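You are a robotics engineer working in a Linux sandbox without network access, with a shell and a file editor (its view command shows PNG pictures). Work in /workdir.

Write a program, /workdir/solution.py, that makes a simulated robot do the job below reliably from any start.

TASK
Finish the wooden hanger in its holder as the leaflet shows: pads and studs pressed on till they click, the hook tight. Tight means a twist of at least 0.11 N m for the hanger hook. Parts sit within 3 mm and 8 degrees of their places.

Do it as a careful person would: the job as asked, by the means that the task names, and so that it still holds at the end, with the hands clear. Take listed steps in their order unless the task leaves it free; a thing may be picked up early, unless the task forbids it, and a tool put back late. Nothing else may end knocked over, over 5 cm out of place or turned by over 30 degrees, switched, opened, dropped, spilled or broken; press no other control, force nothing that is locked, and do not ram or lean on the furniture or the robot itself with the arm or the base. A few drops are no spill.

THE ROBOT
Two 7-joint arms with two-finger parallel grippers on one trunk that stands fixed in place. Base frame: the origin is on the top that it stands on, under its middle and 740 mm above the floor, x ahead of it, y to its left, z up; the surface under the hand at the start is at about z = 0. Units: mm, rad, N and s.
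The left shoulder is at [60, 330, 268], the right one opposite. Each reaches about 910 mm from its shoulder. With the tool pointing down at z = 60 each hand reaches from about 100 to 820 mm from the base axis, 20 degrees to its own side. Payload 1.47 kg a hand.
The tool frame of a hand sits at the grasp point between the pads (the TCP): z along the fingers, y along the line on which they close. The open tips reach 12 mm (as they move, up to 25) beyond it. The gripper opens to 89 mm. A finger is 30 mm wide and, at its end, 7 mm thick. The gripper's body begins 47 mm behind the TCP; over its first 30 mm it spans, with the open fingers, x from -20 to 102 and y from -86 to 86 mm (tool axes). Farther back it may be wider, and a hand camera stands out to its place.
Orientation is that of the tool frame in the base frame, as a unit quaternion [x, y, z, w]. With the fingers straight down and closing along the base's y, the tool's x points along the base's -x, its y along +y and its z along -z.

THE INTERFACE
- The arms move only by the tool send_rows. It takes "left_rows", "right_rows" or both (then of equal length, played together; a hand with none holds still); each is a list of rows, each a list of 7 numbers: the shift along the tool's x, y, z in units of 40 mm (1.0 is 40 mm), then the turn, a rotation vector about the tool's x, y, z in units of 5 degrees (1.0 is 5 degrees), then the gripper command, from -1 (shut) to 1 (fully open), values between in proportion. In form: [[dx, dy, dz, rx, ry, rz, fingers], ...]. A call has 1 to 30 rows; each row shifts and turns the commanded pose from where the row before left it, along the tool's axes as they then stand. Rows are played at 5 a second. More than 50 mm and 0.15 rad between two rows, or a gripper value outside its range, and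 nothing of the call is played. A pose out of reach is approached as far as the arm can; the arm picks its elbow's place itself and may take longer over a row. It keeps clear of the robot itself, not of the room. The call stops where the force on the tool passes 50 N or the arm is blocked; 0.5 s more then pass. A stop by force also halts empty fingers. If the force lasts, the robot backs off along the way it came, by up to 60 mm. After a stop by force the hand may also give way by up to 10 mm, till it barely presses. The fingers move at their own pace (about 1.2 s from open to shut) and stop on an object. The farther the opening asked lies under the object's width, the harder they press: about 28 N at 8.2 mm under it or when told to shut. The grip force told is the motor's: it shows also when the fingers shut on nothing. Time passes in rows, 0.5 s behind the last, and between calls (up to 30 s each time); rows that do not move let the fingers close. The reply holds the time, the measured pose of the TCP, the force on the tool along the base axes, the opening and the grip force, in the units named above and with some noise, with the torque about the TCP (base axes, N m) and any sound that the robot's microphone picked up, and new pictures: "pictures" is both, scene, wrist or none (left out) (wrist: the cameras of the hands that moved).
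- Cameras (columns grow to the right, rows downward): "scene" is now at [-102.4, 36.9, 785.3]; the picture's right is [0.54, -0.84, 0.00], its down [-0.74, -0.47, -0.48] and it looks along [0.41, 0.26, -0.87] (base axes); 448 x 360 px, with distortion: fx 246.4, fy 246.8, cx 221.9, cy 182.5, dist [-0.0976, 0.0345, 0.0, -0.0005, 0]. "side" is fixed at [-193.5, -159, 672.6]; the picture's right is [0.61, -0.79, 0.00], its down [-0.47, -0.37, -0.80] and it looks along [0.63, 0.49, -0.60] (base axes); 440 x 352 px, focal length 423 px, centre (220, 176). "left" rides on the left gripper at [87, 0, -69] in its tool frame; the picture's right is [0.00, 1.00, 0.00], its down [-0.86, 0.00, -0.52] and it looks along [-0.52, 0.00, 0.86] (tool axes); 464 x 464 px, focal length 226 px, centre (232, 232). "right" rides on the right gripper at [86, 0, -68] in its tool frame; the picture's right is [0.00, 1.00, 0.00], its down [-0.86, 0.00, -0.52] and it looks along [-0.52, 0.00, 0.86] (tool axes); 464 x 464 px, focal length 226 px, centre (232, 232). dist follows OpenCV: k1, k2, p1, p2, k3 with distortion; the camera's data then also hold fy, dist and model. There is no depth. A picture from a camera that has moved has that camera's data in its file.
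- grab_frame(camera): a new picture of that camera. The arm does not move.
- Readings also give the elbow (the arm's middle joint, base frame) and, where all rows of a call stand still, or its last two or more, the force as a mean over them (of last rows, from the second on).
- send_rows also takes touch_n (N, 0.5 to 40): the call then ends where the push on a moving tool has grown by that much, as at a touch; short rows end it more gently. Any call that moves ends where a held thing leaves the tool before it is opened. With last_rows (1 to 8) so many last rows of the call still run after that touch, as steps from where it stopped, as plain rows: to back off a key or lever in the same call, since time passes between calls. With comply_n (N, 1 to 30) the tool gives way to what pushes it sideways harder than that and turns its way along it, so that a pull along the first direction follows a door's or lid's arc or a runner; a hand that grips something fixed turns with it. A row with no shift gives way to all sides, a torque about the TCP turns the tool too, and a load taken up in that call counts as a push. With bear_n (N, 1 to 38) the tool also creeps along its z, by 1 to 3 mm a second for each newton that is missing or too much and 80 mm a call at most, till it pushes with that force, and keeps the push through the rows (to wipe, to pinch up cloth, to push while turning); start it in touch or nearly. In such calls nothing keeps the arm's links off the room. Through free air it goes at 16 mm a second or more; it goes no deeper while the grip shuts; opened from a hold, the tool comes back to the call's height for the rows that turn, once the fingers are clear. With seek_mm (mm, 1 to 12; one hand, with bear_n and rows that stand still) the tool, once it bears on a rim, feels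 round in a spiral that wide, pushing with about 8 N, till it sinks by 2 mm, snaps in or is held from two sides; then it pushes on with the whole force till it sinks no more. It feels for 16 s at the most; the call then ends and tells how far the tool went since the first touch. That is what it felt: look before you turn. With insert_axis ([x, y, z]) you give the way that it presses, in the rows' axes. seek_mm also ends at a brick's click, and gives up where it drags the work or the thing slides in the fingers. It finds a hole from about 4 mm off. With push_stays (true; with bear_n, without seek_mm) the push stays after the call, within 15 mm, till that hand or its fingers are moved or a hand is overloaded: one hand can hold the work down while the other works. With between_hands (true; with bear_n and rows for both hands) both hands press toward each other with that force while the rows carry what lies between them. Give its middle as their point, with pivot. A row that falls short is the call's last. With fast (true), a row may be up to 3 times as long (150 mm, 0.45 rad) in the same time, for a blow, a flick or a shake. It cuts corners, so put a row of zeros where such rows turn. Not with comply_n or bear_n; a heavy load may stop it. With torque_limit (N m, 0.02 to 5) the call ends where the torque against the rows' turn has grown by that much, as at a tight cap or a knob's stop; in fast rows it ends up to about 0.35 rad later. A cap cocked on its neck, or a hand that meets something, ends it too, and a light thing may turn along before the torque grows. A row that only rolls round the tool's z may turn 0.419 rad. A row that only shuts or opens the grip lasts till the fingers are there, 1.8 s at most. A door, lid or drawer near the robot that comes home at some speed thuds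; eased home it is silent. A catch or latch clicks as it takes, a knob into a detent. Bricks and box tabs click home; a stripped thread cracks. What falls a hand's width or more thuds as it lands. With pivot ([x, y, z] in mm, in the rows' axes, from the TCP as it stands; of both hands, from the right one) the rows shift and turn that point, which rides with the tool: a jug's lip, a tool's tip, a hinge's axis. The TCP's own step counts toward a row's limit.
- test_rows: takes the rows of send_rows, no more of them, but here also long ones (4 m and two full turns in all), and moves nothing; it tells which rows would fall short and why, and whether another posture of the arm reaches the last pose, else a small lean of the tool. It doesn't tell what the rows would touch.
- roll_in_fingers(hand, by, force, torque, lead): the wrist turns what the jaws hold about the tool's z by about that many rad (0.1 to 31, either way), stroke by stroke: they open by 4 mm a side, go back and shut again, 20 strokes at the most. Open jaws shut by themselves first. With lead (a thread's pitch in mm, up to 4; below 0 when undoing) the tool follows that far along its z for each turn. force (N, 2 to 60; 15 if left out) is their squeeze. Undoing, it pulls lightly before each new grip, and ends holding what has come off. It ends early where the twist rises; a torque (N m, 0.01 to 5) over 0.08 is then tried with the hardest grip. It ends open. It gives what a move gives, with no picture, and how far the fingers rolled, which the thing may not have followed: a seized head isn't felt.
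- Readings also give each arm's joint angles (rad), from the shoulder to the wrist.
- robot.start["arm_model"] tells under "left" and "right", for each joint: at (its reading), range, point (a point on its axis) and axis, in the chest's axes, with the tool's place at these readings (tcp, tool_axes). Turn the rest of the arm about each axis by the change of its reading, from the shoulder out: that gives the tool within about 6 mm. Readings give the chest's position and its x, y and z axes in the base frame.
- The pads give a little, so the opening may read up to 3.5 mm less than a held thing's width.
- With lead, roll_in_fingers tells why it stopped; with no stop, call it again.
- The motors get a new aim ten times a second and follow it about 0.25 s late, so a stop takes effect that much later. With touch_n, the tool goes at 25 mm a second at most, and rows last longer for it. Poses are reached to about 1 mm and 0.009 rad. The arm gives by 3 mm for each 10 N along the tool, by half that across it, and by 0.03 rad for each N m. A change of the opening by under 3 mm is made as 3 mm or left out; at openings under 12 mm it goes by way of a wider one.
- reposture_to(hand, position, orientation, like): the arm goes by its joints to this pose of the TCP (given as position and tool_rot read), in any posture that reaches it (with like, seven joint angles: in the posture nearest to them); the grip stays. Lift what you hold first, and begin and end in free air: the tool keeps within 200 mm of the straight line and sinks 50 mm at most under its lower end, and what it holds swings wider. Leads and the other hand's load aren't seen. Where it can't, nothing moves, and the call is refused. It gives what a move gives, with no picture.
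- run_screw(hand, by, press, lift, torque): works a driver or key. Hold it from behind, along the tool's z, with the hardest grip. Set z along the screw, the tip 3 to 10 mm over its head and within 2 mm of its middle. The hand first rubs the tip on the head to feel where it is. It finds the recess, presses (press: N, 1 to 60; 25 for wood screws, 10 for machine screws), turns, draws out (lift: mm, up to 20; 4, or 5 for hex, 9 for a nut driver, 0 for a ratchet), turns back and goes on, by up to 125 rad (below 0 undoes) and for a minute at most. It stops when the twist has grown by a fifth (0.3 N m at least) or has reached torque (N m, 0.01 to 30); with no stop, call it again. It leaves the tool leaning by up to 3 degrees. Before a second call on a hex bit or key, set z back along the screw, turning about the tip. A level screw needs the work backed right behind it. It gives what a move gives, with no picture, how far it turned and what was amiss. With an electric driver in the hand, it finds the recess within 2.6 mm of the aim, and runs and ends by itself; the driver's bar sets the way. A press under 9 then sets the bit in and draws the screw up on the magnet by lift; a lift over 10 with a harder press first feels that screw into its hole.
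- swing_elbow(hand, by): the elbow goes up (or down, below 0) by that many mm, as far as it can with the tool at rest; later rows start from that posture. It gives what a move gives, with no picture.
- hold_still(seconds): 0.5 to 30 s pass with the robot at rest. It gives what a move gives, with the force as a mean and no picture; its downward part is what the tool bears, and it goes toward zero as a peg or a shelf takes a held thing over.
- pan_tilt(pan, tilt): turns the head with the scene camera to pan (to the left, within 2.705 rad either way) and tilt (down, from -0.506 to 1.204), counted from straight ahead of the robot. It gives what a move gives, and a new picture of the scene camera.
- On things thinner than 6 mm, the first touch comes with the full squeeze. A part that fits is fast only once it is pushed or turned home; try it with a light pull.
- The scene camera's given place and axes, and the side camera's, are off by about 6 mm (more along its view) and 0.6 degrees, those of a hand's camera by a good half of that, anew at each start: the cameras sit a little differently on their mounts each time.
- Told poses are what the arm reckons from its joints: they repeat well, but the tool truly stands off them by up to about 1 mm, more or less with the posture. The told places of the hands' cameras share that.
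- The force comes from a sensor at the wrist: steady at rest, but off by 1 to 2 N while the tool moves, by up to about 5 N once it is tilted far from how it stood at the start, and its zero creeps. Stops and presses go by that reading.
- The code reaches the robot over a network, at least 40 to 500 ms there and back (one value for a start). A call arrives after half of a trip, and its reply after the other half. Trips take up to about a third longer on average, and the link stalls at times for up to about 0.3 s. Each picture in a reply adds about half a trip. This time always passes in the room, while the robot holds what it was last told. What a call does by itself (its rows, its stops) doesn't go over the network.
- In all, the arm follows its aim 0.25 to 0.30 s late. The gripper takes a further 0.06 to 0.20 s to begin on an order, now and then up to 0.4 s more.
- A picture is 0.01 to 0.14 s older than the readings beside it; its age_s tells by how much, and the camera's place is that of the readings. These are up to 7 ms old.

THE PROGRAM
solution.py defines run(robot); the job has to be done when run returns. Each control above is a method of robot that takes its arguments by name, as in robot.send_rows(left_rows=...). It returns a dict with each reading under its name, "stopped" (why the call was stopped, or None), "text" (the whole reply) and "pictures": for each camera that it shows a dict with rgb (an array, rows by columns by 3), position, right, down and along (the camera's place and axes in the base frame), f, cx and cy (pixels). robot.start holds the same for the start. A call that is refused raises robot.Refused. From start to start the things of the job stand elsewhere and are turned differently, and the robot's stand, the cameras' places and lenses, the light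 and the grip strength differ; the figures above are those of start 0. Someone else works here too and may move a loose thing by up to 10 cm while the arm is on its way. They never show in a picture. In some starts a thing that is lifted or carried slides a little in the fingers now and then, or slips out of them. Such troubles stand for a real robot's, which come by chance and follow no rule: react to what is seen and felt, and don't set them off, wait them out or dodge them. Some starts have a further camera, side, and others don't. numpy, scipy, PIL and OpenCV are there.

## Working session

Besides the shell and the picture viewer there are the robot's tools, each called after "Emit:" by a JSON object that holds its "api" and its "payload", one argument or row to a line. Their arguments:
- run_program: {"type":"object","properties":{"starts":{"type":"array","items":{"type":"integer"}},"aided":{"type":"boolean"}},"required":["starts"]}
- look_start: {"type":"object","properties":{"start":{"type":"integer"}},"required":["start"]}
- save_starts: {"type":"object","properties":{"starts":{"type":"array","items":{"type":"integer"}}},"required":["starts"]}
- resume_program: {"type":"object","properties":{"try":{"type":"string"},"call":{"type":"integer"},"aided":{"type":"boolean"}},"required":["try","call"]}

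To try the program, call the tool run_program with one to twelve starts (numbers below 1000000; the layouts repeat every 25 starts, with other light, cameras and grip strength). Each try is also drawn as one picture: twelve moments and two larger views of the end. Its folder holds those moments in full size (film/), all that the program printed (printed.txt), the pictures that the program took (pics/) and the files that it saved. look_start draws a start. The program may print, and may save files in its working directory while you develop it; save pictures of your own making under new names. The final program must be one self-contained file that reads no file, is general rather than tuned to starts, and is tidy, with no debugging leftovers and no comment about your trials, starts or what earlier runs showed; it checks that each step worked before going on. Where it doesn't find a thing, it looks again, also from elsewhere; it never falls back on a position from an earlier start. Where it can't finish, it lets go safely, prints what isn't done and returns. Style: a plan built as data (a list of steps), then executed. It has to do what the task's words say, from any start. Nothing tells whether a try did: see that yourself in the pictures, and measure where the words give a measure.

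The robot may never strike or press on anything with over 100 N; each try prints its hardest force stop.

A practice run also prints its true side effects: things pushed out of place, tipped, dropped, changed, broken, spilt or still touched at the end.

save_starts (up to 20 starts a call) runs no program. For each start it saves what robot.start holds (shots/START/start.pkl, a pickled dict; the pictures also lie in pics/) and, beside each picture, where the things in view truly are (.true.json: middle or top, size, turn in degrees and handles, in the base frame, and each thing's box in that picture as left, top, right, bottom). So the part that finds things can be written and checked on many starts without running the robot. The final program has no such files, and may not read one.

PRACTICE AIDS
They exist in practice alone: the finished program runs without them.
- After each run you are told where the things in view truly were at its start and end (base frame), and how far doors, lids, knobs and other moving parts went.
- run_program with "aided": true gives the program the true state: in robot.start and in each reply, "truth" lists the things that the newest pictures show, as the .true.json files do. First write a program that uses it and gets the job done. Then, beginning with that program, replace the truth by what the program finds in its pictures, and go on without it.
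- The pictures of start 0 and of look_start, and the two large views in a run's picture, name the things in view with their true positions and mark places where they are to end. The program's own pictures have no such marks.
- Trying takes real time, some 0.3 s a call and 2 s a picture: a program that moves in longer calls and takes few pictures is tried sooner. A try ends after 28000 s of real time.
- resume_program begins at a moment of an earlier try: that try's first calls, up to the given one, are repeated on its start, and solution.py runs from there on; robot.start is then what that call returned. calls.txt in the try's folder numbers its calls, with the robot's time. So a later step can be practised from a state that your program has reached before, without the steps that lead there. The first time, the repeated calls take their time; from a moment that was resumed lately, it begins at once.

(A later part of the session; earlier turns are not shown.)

```bash
cd /workdir && cat src/50_planner.py
```

```text
# ---------------------------------------------------------------- choosing the next move for a part

HOVER = 55.0


@dataclass
class Move:
    part: Part
    grip: Grip
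    target: np.ndarray      # the part's place afterwards: on the table, or its home on the hanger

    @property
    def pick(self):
        return self.part.place @ self.grip.tool

    @property
    def drop(self):
        return self.target @ self.grip.tool_after


def release_opening(kind, grip):
    """The hook's loop has to pass between the fingers that stood it up."""
    return 72 if kind is HOOK and grip.purpose == TURN else grip.width + 20


def loaded_balls(part, grip):
    """Balls that cover the hand with this part in it, even if that slides a little."""
    held = inverse(grip.tool) @ part.kind.rests[part.rest]
    load = [(*apply(held, [solid.middle])[0], np.linalg.norm(solid.half)) for solid in part.kind.shape]
    return np.vstack([hand_balls(grip.width), load, np.add(load, (0, 0, 10, 0))])


class Planner:
    """Plans for one arm. Parts are left where the fitting arm can go on with them."""

    def __init__(self, arm, fitter, world):
        self.arm, self.chain, self.fitter, self.world = arm, arm.chain, fitter.chain, world
        self.failures = []      # grips that did not work out; others are tried first

    def clearing_move(self, part, tool):
        """Shifts another part that is in the way."""
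        others = [other for other in self.world.parts if other is not part and not other.fitted]
        for other in sorted(others, key=lambda other: np.linalg.norm(other.middle - part.middle)):
            if any(self.usable(part, Space(self.chain, self.world, [part, other]), tool, FIT, TURN, SHIFT)):
                move = self.next_move(other, tool, away_from=part.middle)
                if move:
                    return move
        return None

    def next_move(self, part, tool, home=None, away_from=None):
        """Fits the part if it can; else turns it, or shifts it to where there is room.

        Without a home it only shifts, and so it does with a part that is not on the table, where it may lie any way.
        """
        space = Space(self.chain, self.world, [part])
        for purpose in (SHIFT,) if home is None or part.raised else (FIT, TURN, SHIFT):
            moves = []
            for grip in itertools.islice(self.usable(part, space, tool, purpose), 6):
                targets = (self.homes(part, grip, space, home) if purpose == FIT
                           else self.spots(part, grip, space, away_from))
                for target in itertools.islice(targets, 3):
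                    moves.append(Move(part, grip, target))
                    if self.can_carry(moves[-1], space, directly=True):
                        return moves[-1]
            for move in moves:
                if self.can_carry(move, space, directly=False):
                    return move
        return None

    def rolling_move(self, part, tool):
        """For a part that the fingers cannot get round."""
        grips = self.usable(part, Space(self.chain, self.world, [part]), tool, ROLL)
        return next((Move(part, grip, part.place) for grip in grips), None)

    def can_carry(self, move, space, directly):
        """Whether a way leads from the pick to the drop, directly or with a change of posture high above."""
        chain, cover = self.chain, loaded_balls(move.part, move.grip)
        lifted = chain.above(move.pick, HOVER)
        legs = [(lifted, move.drop, HOVER)] if directly else [
            (lifted, chain.high_above(lifted), 0), (chain.high_above(move.drop), move.drop, HOVER)]
        return all(next(space.routes(start, chain.postures(start[None])[0][0], goal, cover, hover), None) is not None
                   for start, goal, hover in legs)

    @staticmethod
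    def grip_ease(space, place, grips):
        ease = np.zeros(len(grips))
        for width, opening in {(grip.width, grip.opening) for grip in grips}:
            alike = [k for k, grip in enumerate(grips) if (grip.width, grip.opening) == (width, opening)]
            tools = place @ np.array([grips[k].tool for k in alike])
            over_table = on_grid(space.world.table, apply(tools, [(0, 0, 20)])[:, 0])
            ease[alike] = over_table * space.ease(tools, np.vstack([hand_balls(opening), hand_balls(width)]))
        return ease

    def usable(self, part, space, tool, *purposes):
        """The grips for these purposes that can be had where the part is, the best first."""
        grips = [grip for grip in part.kind.grips[part.rest] if grip.purpose in purposes]
        if not grips:
            return []
        ease = self.grip_ease(space, part.place, grips)
        costs = np.array([grip.cost + 2 * self.failures.count(grip) for grip in grips]) - 3 * np.sqrt(np.abs(ease))
        picks = part.place @ np.array([grip.tool for grip in grips])
        costs += 0.3 * self.chain.effort(tool, picks)
        hopeful = [(grips[k], picks[k]) for k in np.argsort(costs) if ease[k] > 0][:150]
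        return (grip for grip, pick in hopeful
                if not space.near_robot(pick, hand_balls(grip.opening)) or self.arm.admits(pick, grip.opening))

    def homes(self, part, grip, space, home):
        """The turns of the part in its home that the hand can bring it to, best with the camera over the nearer end."""
        turns = part.kind.symmetry
        targets = np.array([home @ flat_pose(0, 0, k * 2 * np.pi / turns) for k in range(turns)])
        tools = targets @ grip.tool_after
        ease = space.ease(tools, hand_balls(release_opening(part.kind, grip)))
        outward = unit((home[:3, 3] - self.world.hanger[:3, 3]) * (1, 1, 0))
        costs = 0.2 * self.chain.effort(part.place @ grip.tool, tools) - ease - tools[:, :3, 0] @ outward
        costs -= 10 * np.abs(tools[:, :3, 0] @ home[:3, 0])
        return (targets[k] for k in np.argsort(costs) if ease[k] > 0)

    def spots(self, part, grip, space, away_from):
        """Places on the table, the nearest first, where this grip can leave the part ready for its next move."""
        spots = self.world.free_spots(part)
        radii = np.linalg.norm(spots - self.fitter.foot, axis=1)
        spots = spots[(radii > 230) & (radii < 560)]
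        if away_from is not None:
            spots = spots[np.linalg.norm(spots - away_from, axis=1) > 160]
        for stop in part.stops[-2:] if grip.purpose == SHIFT else ():
            spots = spots[np.linalg.norm(spots - stop, axis=1) > 60]
        ways = np.linalg.norm(spots - part.middle, axis=1)
        ways += 0.5 * np.linalg.norm(spots - self.world.hanger[:3, 3], axis=1)
        spots = spots[np.argsort(ways)][:120]
        onward = [other for other in part.kind.grips[grip.rest_after] if other.purpose in (FIT, TURN)][::2]
        cover, later = hand_balls(release_opening(part.kind, grip)), Space(self.fitter, self.world, [part])
        for k in range(0, len(spots), 8):
            targets = np.array([pose(spot, (0, 0, yaw * DEG)) for spot in spots[k:k + 8] for yaw in ALL_ROUND])
            tools = targets @ grip.tool_after
            ease = space.ease(tools, cover)
            for index in np.argsort(self.chain.effort(part.place @ grip.tool, tools)):
                landings = (targets[index] @ flat_pose(0, 0, yaw) for yaw in (-0.25, 0, 0.25))
                if ease[index] > 0.9 and all(self.grip_ease(later, place, onward).max() > 0.9 for place in landings):
                    yield targets[index]
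```

```bash
cd /workdir && cat src/80_job.py
```

```text
# ---------------------------------------------------------------- moving parts

class Hand:
    """An arm with its planner; the fitting arm also uses its camera."""

    def __init__(self, arm, fitter, world, parking):
        self.arm, self.world, self.parking = arm, world, arm.chain.tools(np.array(parking))
        self.eyes = Eyes(arm, world) if arm is fitter else None
        self.planner = Planner(arm, fitter, world)
        self.load = None        # the move under way while a part is in the fingers

    def space(self, *without):
        return Space(self.arm.chain, self.world, without)

    def park(self):
        self.arm.travel(self.parking, self.space())

    def approach(self, move):
        """Goes to just above the part and makes sure that it is still there."""
        self.arm.fingers(move.grip.opening)
        self.planner.failures.append(move.grip)
        self.arm.travel(move.pick, self.space(), hover=HOVER)
        if self.eyes and not self.eyes.confirm(move.part):
            raise Trouble(f"the {move.part.kind.name} does not lie as it seemed to")
        move.part.views = []

    def roll(self, move):
        """Draws the fingertips lightly over the part, down to the table, so that it rolls a little after them."""
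        arm = self.arm
        self.approach(move)
        if self.lower(moved(move.pick, -2.5 * UP), force=2.5):
            start = moved(arm.tool, -1.5 * UP)
            way = start[:3, 0] + unit(start[:3, 0] * (1, 1, 0))
            height = max(apply(start, [(15, 0, tip_reach(0))])[0, 2], 0)
            arm.line(start)
            arm.line(moved(start, way * (height + 1) / -way[2]), step=1.2)
        arm.lift(HOVER)

    def take(self, move):
        """Picks the part up and carries it to just above its target."""
        arm, part, grip = self.arm, move.part, move.grip
        self.approach(move)
        self.lower(move.pick, force=5)
        if arm.tool[2, 3] > move.pick[2, 3] + 3:
            arm.lift(HOVER)
            raise Trouble(f"the fingers met something on their way to the {part.kind.name}")
        arm.fingers(0)
        width = arm.opening
        if abs(width - grip.width) > grip.slack:
            arm.fingers(grip.opening)
            arm.lift(HOVER)
            raise Trouble(f"the fingers closed to {width} mm on the {part.kind.name}")
        self.load, arm.held = move, width
        arm.lift(HOVER)
        self.carry()
        self.planner.failures.remove(grip)

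    def lower(self, goal, force):
        """Goes down to a pose from above it; tells whether a touch stopped it."""
        arm = self.arm
        arm.glide(arm.chain.above(goal, arm.aim[2, 3] - goal[2, 3]))
        return (arm.aim[2, 3] > goal[2, 3] + 20 and arm.line(arm.chain.above(goal, 16), step=4, touch_n=force)
                or arm.line(goal, step=1.5, touch_n=force))

    def carry(self):
        move = self.load
        self.arm.travel(move.drop, self.space(move.part), loaded_balls(move.part, move.grip), HOVER)

    def put_down(self):
        """Sets the load on the table, from above its target."""
        arm, move = self.arm, self.load
        self.lower(moved(move.drop, -2 * UP), force=2.5)
        arm.glide(moved(arm.tool, 0.5 * UP))
        move.part.stops.append(move.target[:3, 3])
        self.let_go()

    def let_go(self):
        move, self.load = self.load, None
        move.part.place, move.part.rest = move.target, move.grip.rest_after
        self.arm.fingers(release_opening(move.part.kind, move.grip))
        self.arm.lift(HOVER)

    def unload(self):
        """Returns a load that did not get to its target to where it was taken from, unless it has slipped out."""
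        part, grip = self.load.part, self.load.grip
        if self.arm.held:
            self.load = Move(part, replace(grip, purpose=SHIFT, rest_after=part.rest, tool_after=grip.tool), part.place)
            self.carry()
            self.put_down()
        else:
            part.place, self.load = flat_pose(*(3 * self.arm.tool + part.place)[:2, 3] / 4, 0), None
            self.arm.lift(HOVER)

    def retire(self):
        """Sets down what is still in the fingers right where it is, and moves away."""
        if self.arm.held:
            self.lower(moved(self.arm.aim, (20 - self.arm.aim[2, 3]) * UP), force=2.5)
            self.let_go()
        self.park()


# ---------------------------------------------------------------- fitting parts

def set_on(hand, rim, feel):
    """Lowers the load onto its pin. If it lands on a rim, that high above home, feels for the hole with that force."""
    arm, name, seat = hand.arm, hand.load.part.kind.name, hand.load.drop
    if abs(arm.opening - arm.held) > 2:
        raise Trouble(f"the {name} has turned in the fingers")
    hand.lower(moved(seat, -3 * UP), force=2.5)
    for width in (4, 5, 6):
        if not min(rim) - 2.5 < arm.tool[2, 3] - seat[2, 3] < max(rim) + 3.5:
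            break
        arm.rest(3, bear_n=feel, seek_mm=width)
    height = arm.tool[2, 3] - seat[2, 3]
    if height > min(rim) - 2.5:
        arm.lift(HOVER)
        raise Trouble(f"the {name} stopped {height:.1f} mm above home")


def feel_top(hand, move):
    """Lowers the fingertips onto a part that was let go on the hanger; tells how far above home it sits."""
    arm, part = hand.arm, move.part
    top = moved(move.drop, (move.target[2, 3] + part.kind.height + tip_reach(arm.asked) - move.drop[2, 3]) * UP)
    if not hand.lower(moved(top, -4 * UP), force=3):
        arm.lift(HOVER)
        part.place = flat_pose(*top[:2, 3], 0)
        raise Trouble(f"the {part.kind.name} is not on its pin")
    return arm.tool[2, 3] - top[2, 3]


def press_on(hand):
    """Sets a stud or a pad on its pin and presses on it with the shut fingers till it clicks."""
    arm, move, kind, clicks = hand.arm, hand.load, hand.load.part.kind, hand.arm.clicks
    set_on(hand, rim=(8.5, 11.5) if kind is PAD else (8.5,), feel=8)
    hand.let_go()
    arm.fingers(0)
    for _ in range(3):
        if arm.clicks == clicks:
            feel_top(hand, move)
            arm.press((10, 18, 25, 31, 37, 42, 43))
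    arm.lift(HOVER)
    if arm.clicks == clicks:
        raise Failure(f"the {kind.name} does not click")


def slip_on(hand):
    """Slips the ring over the thread and the post, and makes sure with a finger on either side that it is down."""
    arm, move = hand.arm, hand.load
    set_on(hand, rim=(16, 28), feel=5)
    arm.line(moved(arm.tool, -14 * UP), step=1.2, touch_n=2.5)
    hand.let_go()
    arm.fingers(14)
    if feel_top(hand, move) > 2:
        arm.press((6, 10))
    height = feel_top(hand, move)
    arm.lift(HOVER)
    if height > 2.5:
        raise Failure(f"the size ring sticks {height:.1f} mm above home")


TIGHT = 0.2                     # N m: safely over the 0.11 asked
THREAD_TURNS = 4                # it is 1 mm a turn; the hook seats after whole turns from where it was set on
TIGHTENING_ANGLE = 10 * DEG     # from seated to tight
STROKE_END = -130 * DEG         # the wrist's yaw, counted as in a stance


def regrip_hook(arm, hold):
    """Lets go of the loop and takes it in this pose or half a turn from it, whichever leaves room for a stroke."""
    arm.fingers(64)
    start, end = arm.chain.stances(arm.aim), arm.chain.stances(hold)
    end[3] = STROKE_END + 100 * DEG + (end[3] - STROKE_END - 100 * DEG) % np.pi
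    arm.play(arm.chain.tools(np.linspace(start, end, 16)[1:]))
    arm.glide(arm.chain.tools(end))
    arm.fingers(0)
    arm.held = 2.0


def is_on_thread(arm):
    """Whether the load is held from both sides."""
    middle, stops = arm.aim, []
    for side in (-1, 1):
        stops.append(arm.line(middle @ pose((0, 7 * side, 0)), step=1.2, touch_n=2.5))
        arm.line(middle)
    return all(stops)


def tighten(arm, unloaded, plane):
    """Turns the hook on in small steps until it is tight and in the hanger's plane; tells whether it came tight."""
    for _ in range(14):
        arm.play([arm.aim @ pose(turn=(0, 0, 1.5 * DEG))] * 5)
        twist = arm.read("ft_torque")[2] - unloaded
        if twist >= (TIGHT if turn_to_plane(arm.tool, plane) < 0.5 * DEG else 2 * TIGHT):
            return True
    return twist >= TIGHT


def turn_to_plane(tool, plane):
    """How much further the loop in the fingers has to be turned to lie in the plane."""
    return wrap(2 * (azimuth(tool[:, 0]) - azimuth(plane[:, 0]))) / 2


def screw_on(hand):
    """Sets the hook on the thread and turns it by its loop, half a turn at a time, until it is tight."""
    arm, hanger = hand.arm, hand.world.hanger
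    set_on(hand, rim=(10.5, 12), feel=5)
    if not is_on_thread(arm):
        arm.lift(HOVER)
        raise Trouble("the hook went down beside the thread")
    hold, to_go = moved(hand.load.drop, THREAD_TURNS * UP), 2 * np.pi * THREAD_TURNS
    while to_go > -3 * np.pi:
        regrip_hook(arm, hold)
        arm.rest(3)
        start, unloaded, yaw = arm.aim, arm.read("ft_torque")[2], arm.chain.stances(arm.aim)[3]
        angles = [0.0]
        while angles[-1] < yaw - STROKE_END - 5 * DEG:
            angles.append(angles[-1] + (2 if abs(to_go - angles[-1]) < 25 * DEG else 10) * DEG)
        stroke = [start @ pose((0, 0, angle / (2 * np.pi)), (0, 0, angle)) for angle in angles]
        if arm.play(stroke, torque_limit=0.1) and tighten(arm, unloaded, hanger):
            break
        to_go -= yaw - arm.chain.stances(arm.aim)[3]
        # A hand that turns beside the thread's axis is pulled toward it.
        pull = arm.read("wrist_force") * (1, 1, 0)
        hold = moved(arm.aim, unit(pull) * np.clip(0.2 * (np.linalg.norm(pull) - 1), 0, 1))
    else:
        hand.let_go()
        raise Failure("the hook does not come tight")
    askew = abs(turn_to_plane(arm.tool, hanger)) / DEG
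    hand.let_go()
    if to_go > 3 * np.pi or askew > 8:
        raise Failure(f"the hook came tight {askew:.0f} degrees off its place, "
                      f"with up to {to_go / (2 * np.pi):.1f} turns to go")


# ---------------------------------------------------------------- the plan

@dataclass(frozen=True)
class Step:
    title: str
    kind: Kind
    home: np.ndarray        # in the hanger's frame
    fit: Callable


PLAN = [
    Step("press on the left stud", STUD, pose((-67, 0, STUD.seat)), press_on),
    Step("press on the right stud", STUD, pose((67, 0, STUD.seat)), press_on),
    Step("press on the left pad", PAD, pose((-124, 0, PAD.seat)), press_on),
    Step("press on the right pad", PAD, pose((124, 0, PAD.seat)), press_on),
    Step("slip the size ring over the post", RING, pose((0, 0, RING.seat)), slip_on),
    Step("screw the hook tight", HOOK, pose((0, 0, HOOK.seat), (0, 0, TIGHTENING_ANGLE)), screw_on),
]
MOVES_PER_STEP = 24


class Job:
    """The left hand does the work; the right one only shifts parts that the left cannot get at."""

    def __init__(self, robot):
        left, right = Arm(robot, "left"), Arm(robot, "right")
        self.world = World(left.chain.foot, right.chain.foot, mast=robot.start["pictures"]["scene"]["position"])
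        self.worker = Hand(left, left, self.world, parking=(480, 100 * DEG, SAFE_HEIGHT + 70, 0, 0))
        self.helper = Hand(right, left, self.world, parking=(300, -20 * DEG, SAFE_HEIGHT, 110 * DEG, 0))
        self.latest = None      # the part that was handled last

    def prepare(self):
        self.helper.park()
        for attempts_left in (2, 1, 0):
            try:
                return self.worker.eyes.learn_table()
            except Trouble:
                if not attempts_left:
                    raise

    def loose(self, kind, home):
        """The loose parts of this kind: the one under way first, then the nearest."""
        parts = [part for part in self.world.parts if part.kind is kind and not part.fitted]
        return sorted(parts, key=lambda part: (part is not self.latest, np.linalg.norm(part.middle - home[:3, 3])))

    def choose(self, step):
        """The hand and the move that bring the step nearer."""
        worker, helper, home = self.worker, self.helper, self.world.hanger @ step.home
        if not self.loose(step.kind, home):
            worker.eyes.gather_parts(worker.eyes.survey())
        for part in self.loose(step.kind, home):
            worker.eyes.study(part)
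            move = (worker.planner.next_move(part, worker.arm.aim, home)
                    or worker.planner.clearing_move(part, worker.arm.aim))
            if move:
                if move.part is not part:
                    worker.eyes.study(move.part)
                return worker, move
            move = helper.planner.next_move(part, helper.arm.aim)
            if move:
                return helper, move
            move = worker.planner.rolling_move(part, worker.arm.aim)
            if move:
                return worker, move
            part.views = part.views[-1:]
        for hand in (worker, helper):
            hand.arm.chain.missed.clear()
        raise Trouble(f"found no {step.kind.name} that the fingers can get at")

    def do(self, step):
        for _ in range(MOVES_PER_STEP):
            try:
                self.unload()
                hand, move = self.choose(step)
                if hand is self.helper:
                    self.make_room()
                self.latest = move.part
                if move.grip.purpose == ROLL:
                    hand.roll(move)
                    continue
                hand.take(move)
                if move.grip.purpose == FIT:
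                    step.fit(hand)
                    move.part.fitted = True
                    return
                hand.put_down()
            except Trouble as trouble:
                print(f"{step.title}: {trouble}")
        raise Failure(f"could not {step.title}")

    def make_room(self):
        """Parks the worker, with the bulge of its shoulder turned away from the helper."""
        self.worker.park()
        self.worker.arm.reposture(self.worker.parking, twist=1.3)

    def unload(self):
        """Puts back what the hands still hold, and gets the helper out of the way."""
        for hand in (self.helper, self.worker):
            if hand.load:
                hand.unload()
        if np.linalg.norm((self.helper.arm.tool - self.helper.parking)[:3, 3]) > 20:
            self.helper.park()
            self.worker.arm.reposture(self.worker.arm.aim)
            for part in self.world.parts:
                part.views = []


def run(robot):
    job, steps = Job(robot), list(PLAN)
    try:
        job.prepare()
        while steps:
            job.do(steps[0])
            steps.pop(0)
    except (Trouble, Failure, robot.Refused) as trouble:
        print(f"Stopped: {trouble}")
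    for tidy_up in (job.unload, job.helper.retire, job.worker.retire):
        try:
            tidy_up()
        except (Trouble, robot.Refused) as trouble:
            print(f"While clearing the hands: {trouble}")
    print("Not done: " + "; ".join(step.title for step in steps) if steps else "The hanger is finished.")
```

```bash
cd /workdir && cat src/00_head.py src/10_shapes.py src/15_parts.py
```

```text
"""Finishes the wooden hanger: studs, pads, size ring and hook, in the leaflet's order.

Lengths are in mm, angles in rad, forces in N. A pose is a 4 x 4 matrix in the base frame.
"""
import itertools
from dataclasses import dataclass, field, replace
from typing import Callable

import cv2
import numpy as np
from scipy import ndimage
from scipy.spatial import ConvexHull
from scipy.spatial.transform import Rotation

DEG = np.pi / 180
UP = np.array([0.0, 0.0, 1.0])


class Trouble(Exception):
    """Something did not work out; the step may be tried afresh."""


class Failure(Exception):
    """A step cannot be finished."""


# ---------------------------------------------------------------- poses

def pose(place=(0, 0, 0), turn=(0, 0, 0)):
    """Pose from a place and a rotation vector."""
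    result = np.eye(4)
    result[:3, :3] = cv2.Rodrigues(np.array(turn, float))[0]
    result[:3, 3] = place
    return result


def flat_pose(x, y, yaw):
    return pose((x, y, 0), (0, 0, yaw))


def moved(frame, shift):
    """The pose, or the poses, shifted along the base axes."""
    result = np.array(frame, float)
    result[..., :3, 3] += shift
    return result


def apply(frame, points):
    return np.asarray(points, float) @ np.swapaxes(frame[..., :3, :3], -1, -2) + frame[..., None, :3, 3]


def inverse(frame):
    return np.linalg.inv(frame)


def unit(vector):
    return vector / np.maximum(np.linalg.norm(vector, axis=-1, keepdims=True), 1e-9)


def heading(yaw):
    return np.array([np.cos(yaw), np.sin(yaw), 0.0])


def azimuth(vector):
    return np.arctan2(vector[1], vector[0])


def wrap(angle):
    return (angle + np.pi) % (2 * np.pi) - np.pi


def turn_between(first, second):
    """Rotation vector from one pose to another, in the axes of the first."""
    return Rotation.from_matrix(np.swapaxes(first[..., :3, :3], -1, -2) @ second[..., :3, :3]).as_rotvec()


def tool_pose(place, yaw, pitch=0.0):
    """Fingers down, the camera's side toward yaw; pitch leans the wrist toward the camera's side."""
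    return pose(place, (0, 0, yaw)) @ pose(turn=(np.pi, 0, 0)) @ pose(turn=(0, -pitch, 0))


# ---------------------------------------------------------------- shapes

BEVELS = unit(np.array([way for way in itertools.product((-1.0, 0.0, 1.0), repeat=3) if any(way) and way[2] >= 0]))


class Solid:
    """A convex body. A shape is a list of them."""

    def __init__(self, corners):
        hull = ConvexHull(corners)
        self.corners = hull.points[hull.vertices]
        self.normals = np.unique(np.vstack([hull.equations[:, :3], BEVELS]).round(4), axis=0)
        self.offsets = (self.corners @ self.normals.T).max(0)
        self.middle = (self.corners.min(0) + self.corners.max(0)) / 2
        self.half = self.corners.max(0) - self.middle
        faces = hull.equations[:, :3]
        self.creases = [hull.points[np.delete(hull.simplices[face], corner)]
                        for (face, corner), other in np.ndenumerate(hull.neighbors)
                        if face < other and faces[face] @ faces[other] < 0.82]

    def distance(self, points):
        return (points @ self.normals.T - self.offsets).max(-1)

    def cast(self, origin, rays):
        """How far each ray goes until it enters (inf where it misses), and the normal there."""
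        rate = rays @ self.normals.T + 1e-12
        reach = (self.offsets - self.normals @ origin) / rate
        entries = np.where(rate < 0, reach, -np.inf)
        entry, leaving = entries.max(1), np.where(rate > 0, reach, np.inf).min(1)
        return np.where((entry > 0) & (entry < leaving), entry, np.inf), self.normals[entries.argmax(1)]


def cast(shape, origin, rays):
    depth, normals = np.full(len(rays), np.inf), np.zeros((len(rays), 3))
    for solid in shape:
        reach, facing = solid.cast(origin, rays)
        nearer = reach < depth
        depth[nearer], normals[nearer] = reach[nearer], facing[nearer]
    return depth, normals


def placed(shape, frame):
    return [Solid(apply(frame, solid.corners)) for solid in shape]


def corners_of(shape):
    return np.vstack([solid.corners for solid in shape])


def grounded(corners):
    """The body round these corners, with all that lies under it."""
    return Solid(np.vstack([corners, corners * (1, 1, 0) - 20 * UP]))


def box(xs, ys, zs):
    return Solid(list(itertools.product(xs, ys, zs)))


def lathe(*profile, at=(0, 0)):
    """Round body from (height, radius) pairs."""
    return Solid([(*at, z) + radius * heading(k * np.pi / 10) for z, radius in profile for k in range(20)])


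def wire(path, radius):
    """Bent rod along (x, z) points."""
    path = np.array([(x, 0, z) for x, z in path], float)
    across = np.cross(unit(np.gradient(path, axis=0)), (0, 1, 0))
    rims = [[point + radius * (np.cos(a) * side + (0, np.sin(a), 0)) for a in np.arange(12) * np.pi / 6]
            for point, side in zip(path, across)]
    return [Solid(first + second) for first, second in zip(rims, rims[1:])]


def plank(outline, side=1):
    """Piece of the hanger's board from (x, z) points."""
    return Solid([(side * x, y, z) for x, z in outline for y in (-6, 6)])


# The hanger's frame: x along it to the robot's right, y away from the robot, the origin on the table.
BOARD = [plank([(-20, 79), (20, 79), (20, 106), (16, 110), (-16, 110), (-20, 106)])] + [
    plank(outline, side) for side in (-1, 1) for outline in (
        [(100, 12), (150, 12), (150, 46), (146, 50), (100, 50)],
        [(100, 25), (100, 50), (77, 78), (55, 78), (55, 55.4)],
        [(55, 55.4), (55, 78), (20, 106), (20, 79)])]
PINS = [lathe((110, 4.5), (126, 4.5)), lathe((126, 3), (138, 3))] + [
    lathe((z, 2.5), (z + 7, 2.5), at=(side * x, 0)) for side in (-1, 1) for x, z in ((67, 78), (124, 50))]
PLATE_TOP, JAWS_TOP = 12.0, 50.0
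HOLDER = [box((-160, 160), (-35, 35), (0, PLATE_TOP))] + [
    box((-70, 70), (6.5 * side, 22.5 * side), (PLATE_TOP, JAWS_TOP)) for side in (-1, 1)]
HANGER = BOARD + PINS + HOLDER

# The leaflet's frame: like the hanger's, from the middle of its lower edge. What lies behind it is kept out of.
LEAFLET = [Solid([(x, y, z) for x in (-210, 210) for y, z in ((0, 2), (4, 0), (139, 265), (143, 263))])]
BEHIND_LEAFLET = [Solid(apply(flat_pose(0, 185, yaw), box((-900, 900), (0, 600), (0, 1200)).corners))
                  for yaw in (-0.2, 0.2)]

# An arm's foot with its plugs, the head's mast, and roughly the room round them that the robot keeps its hands out of.
FOOT = [lathe((0, 64), (9, 64)), lathe((0, 52), (330, 67)), box((-115, 0), (-30, 30), (0, 70))]
MAST = [lathe((0, 90), (900, 90))]
BERTH = 12.0
FOOT_BERTH = [lathe((0, 67 + BERTH), (330, 67 + BERTH)),
              box((-115 - BERTH, 0), (-30 - BERTH, 30 + BERTH), (0, 70 + BERTH))]
MAST_BERTH = [lathe((0, 90 + BERTH), (900, 90 + BERTH))]


# ---------------------------------------------------------------- the hand

WIDE_OPEN = 88.8


def tip_reach(opening):
    """How far the fingertips reach beyond the TCP: they swing out as they close."""
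    return np.sqrt(55 ** 2 - (opening / 2 - 8.9) ** 2) - 30.04


def balls(xs, ys, zs, radius):
    return [(*place, radius) for place in itertools.product(xs, ys, zs)]


def hand_balls(opening):
    """Balls (x, y, z, radius) in the tool frame that cover the hand, its camera and the flange."""
    tip, half = tip_reach(opening), opening / 2
    cover = balls((-13, 0, 13), np.linspace(-40, 40, 6), (-58, -74), 15)
    cover += balls((-15, 15), np.linspace(-33, 33, 4), (-95, -120, -145), 24)
    cover += balls((-41,), (0,), (-95, -112), 24) + balls((0,), (-38, 38), (-172,), 18)
    cover += balls((0,), (0,), (-165, -185), 42) + balls((0,), (0,), (-220, -255), 50)
    cover += [(94, 0, -84, 24), (70, 0, -102, 12), (55, 0, -112, 12), (42, 0, -120, 12)]
    for side in (-1, 1):
        cover += balls(np.linspace(-14, 14, 6), (side * (half + 3.5),), tip - np.linspace(2, 44, 7), 4)
        cover += balls((-6, 6), (side * (half + 8),), tip - np.linspace(14, 44, 4), 6)
        knuckle = np.linspace((0, side * (half + 8), tip - 50),
                              (0, side * (47 + 0.36 * opening), -44 - 0.3 * opening), 4)
        cover += [(*place, 11) for place in knuckle] + balls((-7, 7), (side * (0.6 * half + 10),), (tip - 58,), 12)
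    return np.array(cover)


def hand_shape(opening):
    """What the hand hides in its own camera's pictures."""
    tip, half = tip_reach(opening), opening / 2
    shape = [box((-28, 28), (-54, 54), (-110, -46))]
    for side in (-1, 1):
        shape.append(box((-17, 17), (side * (half - 1), side * (half + 12)), (tip - 62, tip + 1)))
        shape.append(Solid([(x, side * y, z) for x in (-10, 10) for y, z in (
            (half + 16, tip - 36), (half, tip - 40), (8, -50), (58 + 0.36 * opening, -36 - 0.3 * opening), (50, -95))]))
    return shape


# ---------------------------------------------------------------- the parts and the ways to grip them

FIT, TURN, SHIFT, ROLL = range(4)


@dataclass(eq=False)
class Grip:
    """One way to take a resting part: to fit it, to turn it onto another face, or only to shift or roll it."""
    purpose: int
    tool: np.ndarray        # tool pose in the frame of the part's place on the table
    width: float            # of the part between the fingers
    opening: float          # of the fingers on their way down
    cost: float = 0.0
    slack: float = 3.0      # by how much the opening may differ from the width in a good grip
    rest_after: str = None
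    tool_after: np.ndarray = None


@dataclass(eq=False)
class Kind:
    """A part's frame has its origin in the middle of its foot, with z up when it is fitted."""
    name: str
    count: int
    colour: str
    sure: float             # the support from which it counts as seen
    shape: list
    symmetry: int           # number of turns about z that leave it the same
    seat: float             # the height of its foot when it is fitted
    rests: dict             # how it can rest: its pose in the frame of its place on the table
    grips: dict = field(default_factory=dict)

    @property
    def height(self):
        return corners_of(self.shape)[:, 2].max()

    @property
    def radius(self):
        return np.linalg.norm(np.ptp(corners_of(self.shape), axis=0)) / 2 + 4

    def overhang(self, rest):
        """The solids that have to hang past the table's edge for it to rest that way."""
        return [solid for solid in self.shape if apply(self.rests[rest], solid.corners)[:, 2].min() < -3]

    def on_table(self, rest):
        return [solid for solid in self.shape if solid not in self.overhang(rest)]

    def allow(self, rest, grips, rest_after=None, rise=0.0):
        """Adds grips that turn it into the rest after, or set it down that much higher and let it settle into it."""
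        rest_after = rest_after or rest
        motion = pose(rise * UP) if rise else self.rests[rest_after] @ inverse(self.rests[rest])
        turns = Part(self, rest, np.eye(4)).symmetry if grips[0].purpose == TURN else 1
        for turned in (flat_pose(0, 0, k * 2 * np.pi / turns) for k in range(turns)):
            self.grips.setdefault(rest, []).extend(
                replace(grip, tool=turned @ grip.tool, rest_after=rest_after, tool_after=motion @ grip.tool)
                for grip in grips)


@dataclass(eq=False)
class Part:
    kind: Kind
    rest: str
    place: np.ndarray
    support: float = 0.0    # how well the pictures bear it out
    doubtful: bool = False  # whether they bear out another way to lie about as well
    views: list = field(default_factory=list)       # close views since it was last touched
    stops: list = field(default_factory=list)       # where it has been set down
    fitted: bool = False

    @property
    def pose(self):
        return self.place @ self.kind.rests[self.rest]

    @property
    def corners(self):
        return apply(self.pose, corners_of(self.kind.shape))

    @property
    def middle(self):
        return np.array([*self.place[:2, 3], (self.place[2, 3] + self.corners[:, 2].max()) / 2])

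    @property
    def raised(self):
        return self.place[2, 3] > 1

    @property
    def symmetry(self):
        """The number of turns on the table that leave it the same."""
        if abs(self.kind.rests[self.rest][2, 2]) > 0.9:
            return self.kind.symmetry
        return 2 if len(self.kind.shape) == 1 else 1

    def overlaps(self, other):
        return np.linalg.norm((self.place - other.place)[:2, 3]) < 0.7 * self.kind.radius

    def lies_like(self, other, tolerance=20 * DEG):
        return self.rest == other.rest and abs(turn_between(other.place, self.turned_like(other.place))[2]) < tolerance

    def turned_like(self, place):
        """Its place, turned as near to the given one as its symmetry allows."""
        pitch = 2 * np.pi / self.symmetry
        yaw = turn_between(self.place, place)[2]
        return self.place @ flat_pose(0, 0, yaw if self.symmetry > 2 else pitch * round(yaw / pitch))


def lying(length, height, roll=0.0, droop=0.0):
    """On its side, the foot toward +x."""
    return pose((length / 2, 0, height), (0, -np.pi / 2 - droop, 0)) @ pose(turn=(0, 0, roll))


def inverted(length):
    return pose((0, 0, length), (0, np.pi, 0))


def from_above(yaws, tips, width, gaps=(10, 5)):
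    """Square grips on an upright part, with the fingertips at that height."""
    return [Grip(FIT, tool_pose((0, 0, tips + tip_reach(width)), yaw * DEG), width, width + 2 * gap, 10 / gap)
            for yaw in yaws for gap in gaps]


def pinches(point, yaws, width, cost=0.0, slack=3.0, tips=1.5, overlap=1.0, spare=0.0):
    """Grips that are good enough to shift a part: the fingers overlap a point of it by so much or more.

    As a last resort they may fall short of that by spare, and hold the part by its edge.
    """
    grips = []
    for pitch, offset in itertools.product(PINCH_PITCHES, PINCH_OFFSETS):
        depth = (point[2] - tips) / (abs(np.sin(pitch)) + np.cos(pitch))
        tool = tool_pose((offset, 0, 0), 0, pitch) @ pose((np.sign(pitch) * (depth - 15), 0, depth - tip_reach(width)))
        aside, _, ahead = inverse(tool)[:3, 3]
        margin = min(15 - abs(aside), tip_reach(width) - ahead) - overlap
        if margin >= -spare:
            awkward = cost + abs(pitch) + abs(aside) / 15 + (1 / (0.5 + margin) if margin >= 0 else 7 - margin)
            grips += [Grip(SHIFT, pose(point, (0, 0, yaw * DEG)) @ tool, width, width + 2 * gap,
                           awkward + 10 / gap, slack) for yaw in yaws for gap in (9, 4)]
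    return grips


def block_pinches(height, width, length, **fit):
    """Pinches across and along a block; skew ones turn it between the fingers as they close."""
    grips = []
    for yaw in np.linspace(0, 90, 9):
        span, skew = round(width * np.cos(yaw * DEG) + length * np.sin(yaw * DEG)), min(yaw, 90 - yaw)
        yaws = sorted({yaw, 180 - yaw, 180 + yaw, -yaw % 360})
        slack = 3 + (span - min(width, length) if skew else 0)
        grips += pinches((0, 0, height), yaws, span, skew / 10, slack, **fit)
    return grips


def quarter_turn(face, width, reach=17.5, pitch=60):
    """Grips from the side that bring the face at x = face to the bottom, with the fingertips just above it."""
    tool = tool_pose((face - reach, 0, 1.5), 0, -pitch * DEG) @ pose((15, 0, -tip_reach(width)))
    return [Grip(TURN, tool, width, width + 2 * gap, 10 / gap) for gap in (11, 7)]


def rolls(radius):
    """Ways to lay the shut fingertips on a lying round part, so that they reach a few mm past where they touch it."""
    return [Grip(ROLL, tool_pose(radius * UP, (side + skew) * DEG, pitch * DEG)
                 @ pose((15 - past, 0, -radius - tip_reach(0))), 0, 0, cost=12 / past + abs(skew) / 15)
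            for pitch in (27, 30) for past in (1, 2, 3, 4, 6, 9, 12)
            for side in (-90, 90) for skew in range(-48, 49, 8)]


def loop_grips():
    """Grips on a lying hook's loop with the fingertips on the table: across it, or with one finger inside it."""
    across = [Grip(SHIFT, tool_pose((-17, 0, tip_reach(48) - 0.3), yaw), 48, 58, cost=5, slack=4) for yaw in (0, np.pi)]
    return across + [Grip(SHIFT, tool_pose((-17, 0, tip_reach(12)) + 18 * heading(way * DEG), (way + side) * DEG),
                          12, 30, cost=6, slack=6) for way in (135, 160, 180, 200, 225) for side in (-90, 90)]


def wire_pinches(rest):
    """Pinches on a lying hook's wire, where the open fingers miss the rest of it."""
    path = apply(HOOK.rests[rest], [(x, 0, z) for x, z in HOOK_WIRE])
    shape, grips = placed(HOOK.shape, HOOK.rests[rest]), []
    for start, end in zip(path, path[1:]):
        point, yaw = (start + end) / 2, azimuth(end - start) / DEG
        grips += pinches(point, (yaw, yaw + 180), 8, cost=7, slack=6, tips=max(point[2] - 6, 0))
    tips = np.array([apply(grip.tool, [(x, side * (grip.opening / 2 + y), tip_reach(grip.opening))
                                       for x in range(-15, 16, 5) for side in (-1, 1) for y in (0, 7)])
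                     for grip in grips])
    gaps = np.min([grounded(solid.corners).distance(tips).min(1) for solid in shape], axis=0)
    return [grip for grip, gap in zip(grips, gaps) if gap > 2]


ALL_ROUND = range(0, 360, 15)
PINCH_PITCHES = np.array([0, 8, -8, 15, -15, 23, -23, 27, 30, -30, 38, -38, -45, -52, -58]) * DEG
PINCH_OFFSETS = (0, 5, -5, 11, -11, 13.5, -13.5, 16, -16, 20, -20, 22, 24, 26)

STUD = Kind("stud", 2, "pale", sure=0.72, symmetry=24, seat=78,
            shape=[lathe((0, 7.5), (9, 7.5), (13, 5.2)), lathe((13, 5.2), (16, 5.2)),
                   lathe((16, 5.2), (19, 8), (23, 8), (25, 6))],
            rests={"upright": pose(), "lying": lying(25, 7.5, droop=-1.5 * DEG), "inverted": inverted(25)})
STUD.allow("upright", from_above(ALL_ROUND, 5, 16) + pinches((0, 0, 9), ALL_ROUND, 16))
STUD.allow("lying", quarter_turn(12.5, 16), "upright")
STUD.allow("lying", block_pinches(8, 16, 25, spare=4) + rolls(7.7))
STUD.allow("inverted", quarter_turn(8, 16), "lying")
STUD.allow("inverted", pinches((0, 0, 18), ALL_ROUND, 16))

PAD = Kind("pad", 2, "pink", sure=0.6, symmetry=2, seat=38,
           shape=[Solid([(x, side * y, z) for x in (-21, 21) for side in (-1, 1)
                         for y, z in ((18, 12), (18, 24), (12, 30))]),
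                  box((-21, 21), (7, 18), (0, 12)), box((-21, 21), (-18, -7), (0, 12))],
           rests={"upright": pose(), "on end": lying(30, 21), "on side": lying(30, 18, np.pi / 2),
                  "inverted": inverted(30)})
PAD.allow("upright", from_above((0, 180), 8, 36))
PAD.allow("on end", quarter_turn(15, 36), "upright")
PAD.allow("on side", quarter_turn(15, 42), "upright")
PAD.allow("inverted", quarter_turn(21, 36), "on end")
for pad_rest, *pad_size in (("upright", 36, 42), ("inverted", 36, 42), ("on end", 36, 30), ("on side", 42, 30)):
    PAD.allow(pad_rest, block_pinches(18, *pad_size, tips=5, overlap=-5))

RING = Kind("size ring", 1, "yellow", sure=0.55, symmetry=24, seat=110, shape=[lathe((0, 11), (16, 11))],
            rests={"upright": pose(), "lying": lying(16, 11)})
RING.allow("upright", from_above(ALL_ROUND, 3, 22) + pinches((0, 0, 11), ALL_ROUND, 22, spare=4.5))
RING.allow("lying", quarter_turn(8, 22, reach=16), "upright")
RING.allow("lying", block_pinches(11, 22, 16, spare=6))

# The hook's loop is closed on its +x side. It lies flat with its nut past the table's edge, or propped on the holder.
HOOK_WIRE = [(0, 18), (0, 29)] + [(22 * np.cos(a), 58 + 22 * np.sin(a)) for a in np.linspace(-38, 193, 11) * DEG]
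HOOK = Kind("hook", 1, "chrome", sure=0.55, symmetry=1, seat=126,
            shape=[lathe((0, 11), (4, 11)), lathe((4, 8), (15, 8), (19, 2.5))] + wire(HOOK_WIRE, 2),
            rests={"upright": pose()} | {
                f"{way} {side}": lying(82, height, roll * DEG, droop * DEG)
                for side, roll in (("left", 90), ("right", -90))
                for way, height, droop in (("lying", 10.9, 6.5), ("flat", 2, 0), ("propped", 11, -2))})
HOOK.allow("upright", from_above((0, 180), 40, 4, gaps=(18, 10)) + pinches((0, 0, 72), (0, 180), 4, tips=45))
NUT_PINCHES = pinches((36, 0, 11), (0, 180), 22)
for hook_side in ("left", "right"):
    hook_lying, hook_propped = f"lying {hook_side}", f"propped {hook_side}"
    HOOK.allow(hook_lying, quarter_turn(41, 16, reach=15, pitch=63), "upright")
    HOOK.allow(hook_lying, NUT_PINCHES + loop_grips() + wire_pinches(hook_lying))
    HOOK.allow(hook_propped, NUT_PINCHES + wire_pinches(hook_propped), hook_lying, rise=0.5)
    HOOK.allow(f"flat {hook_side}", loop_grips(), hook_lying, rise=9)
```

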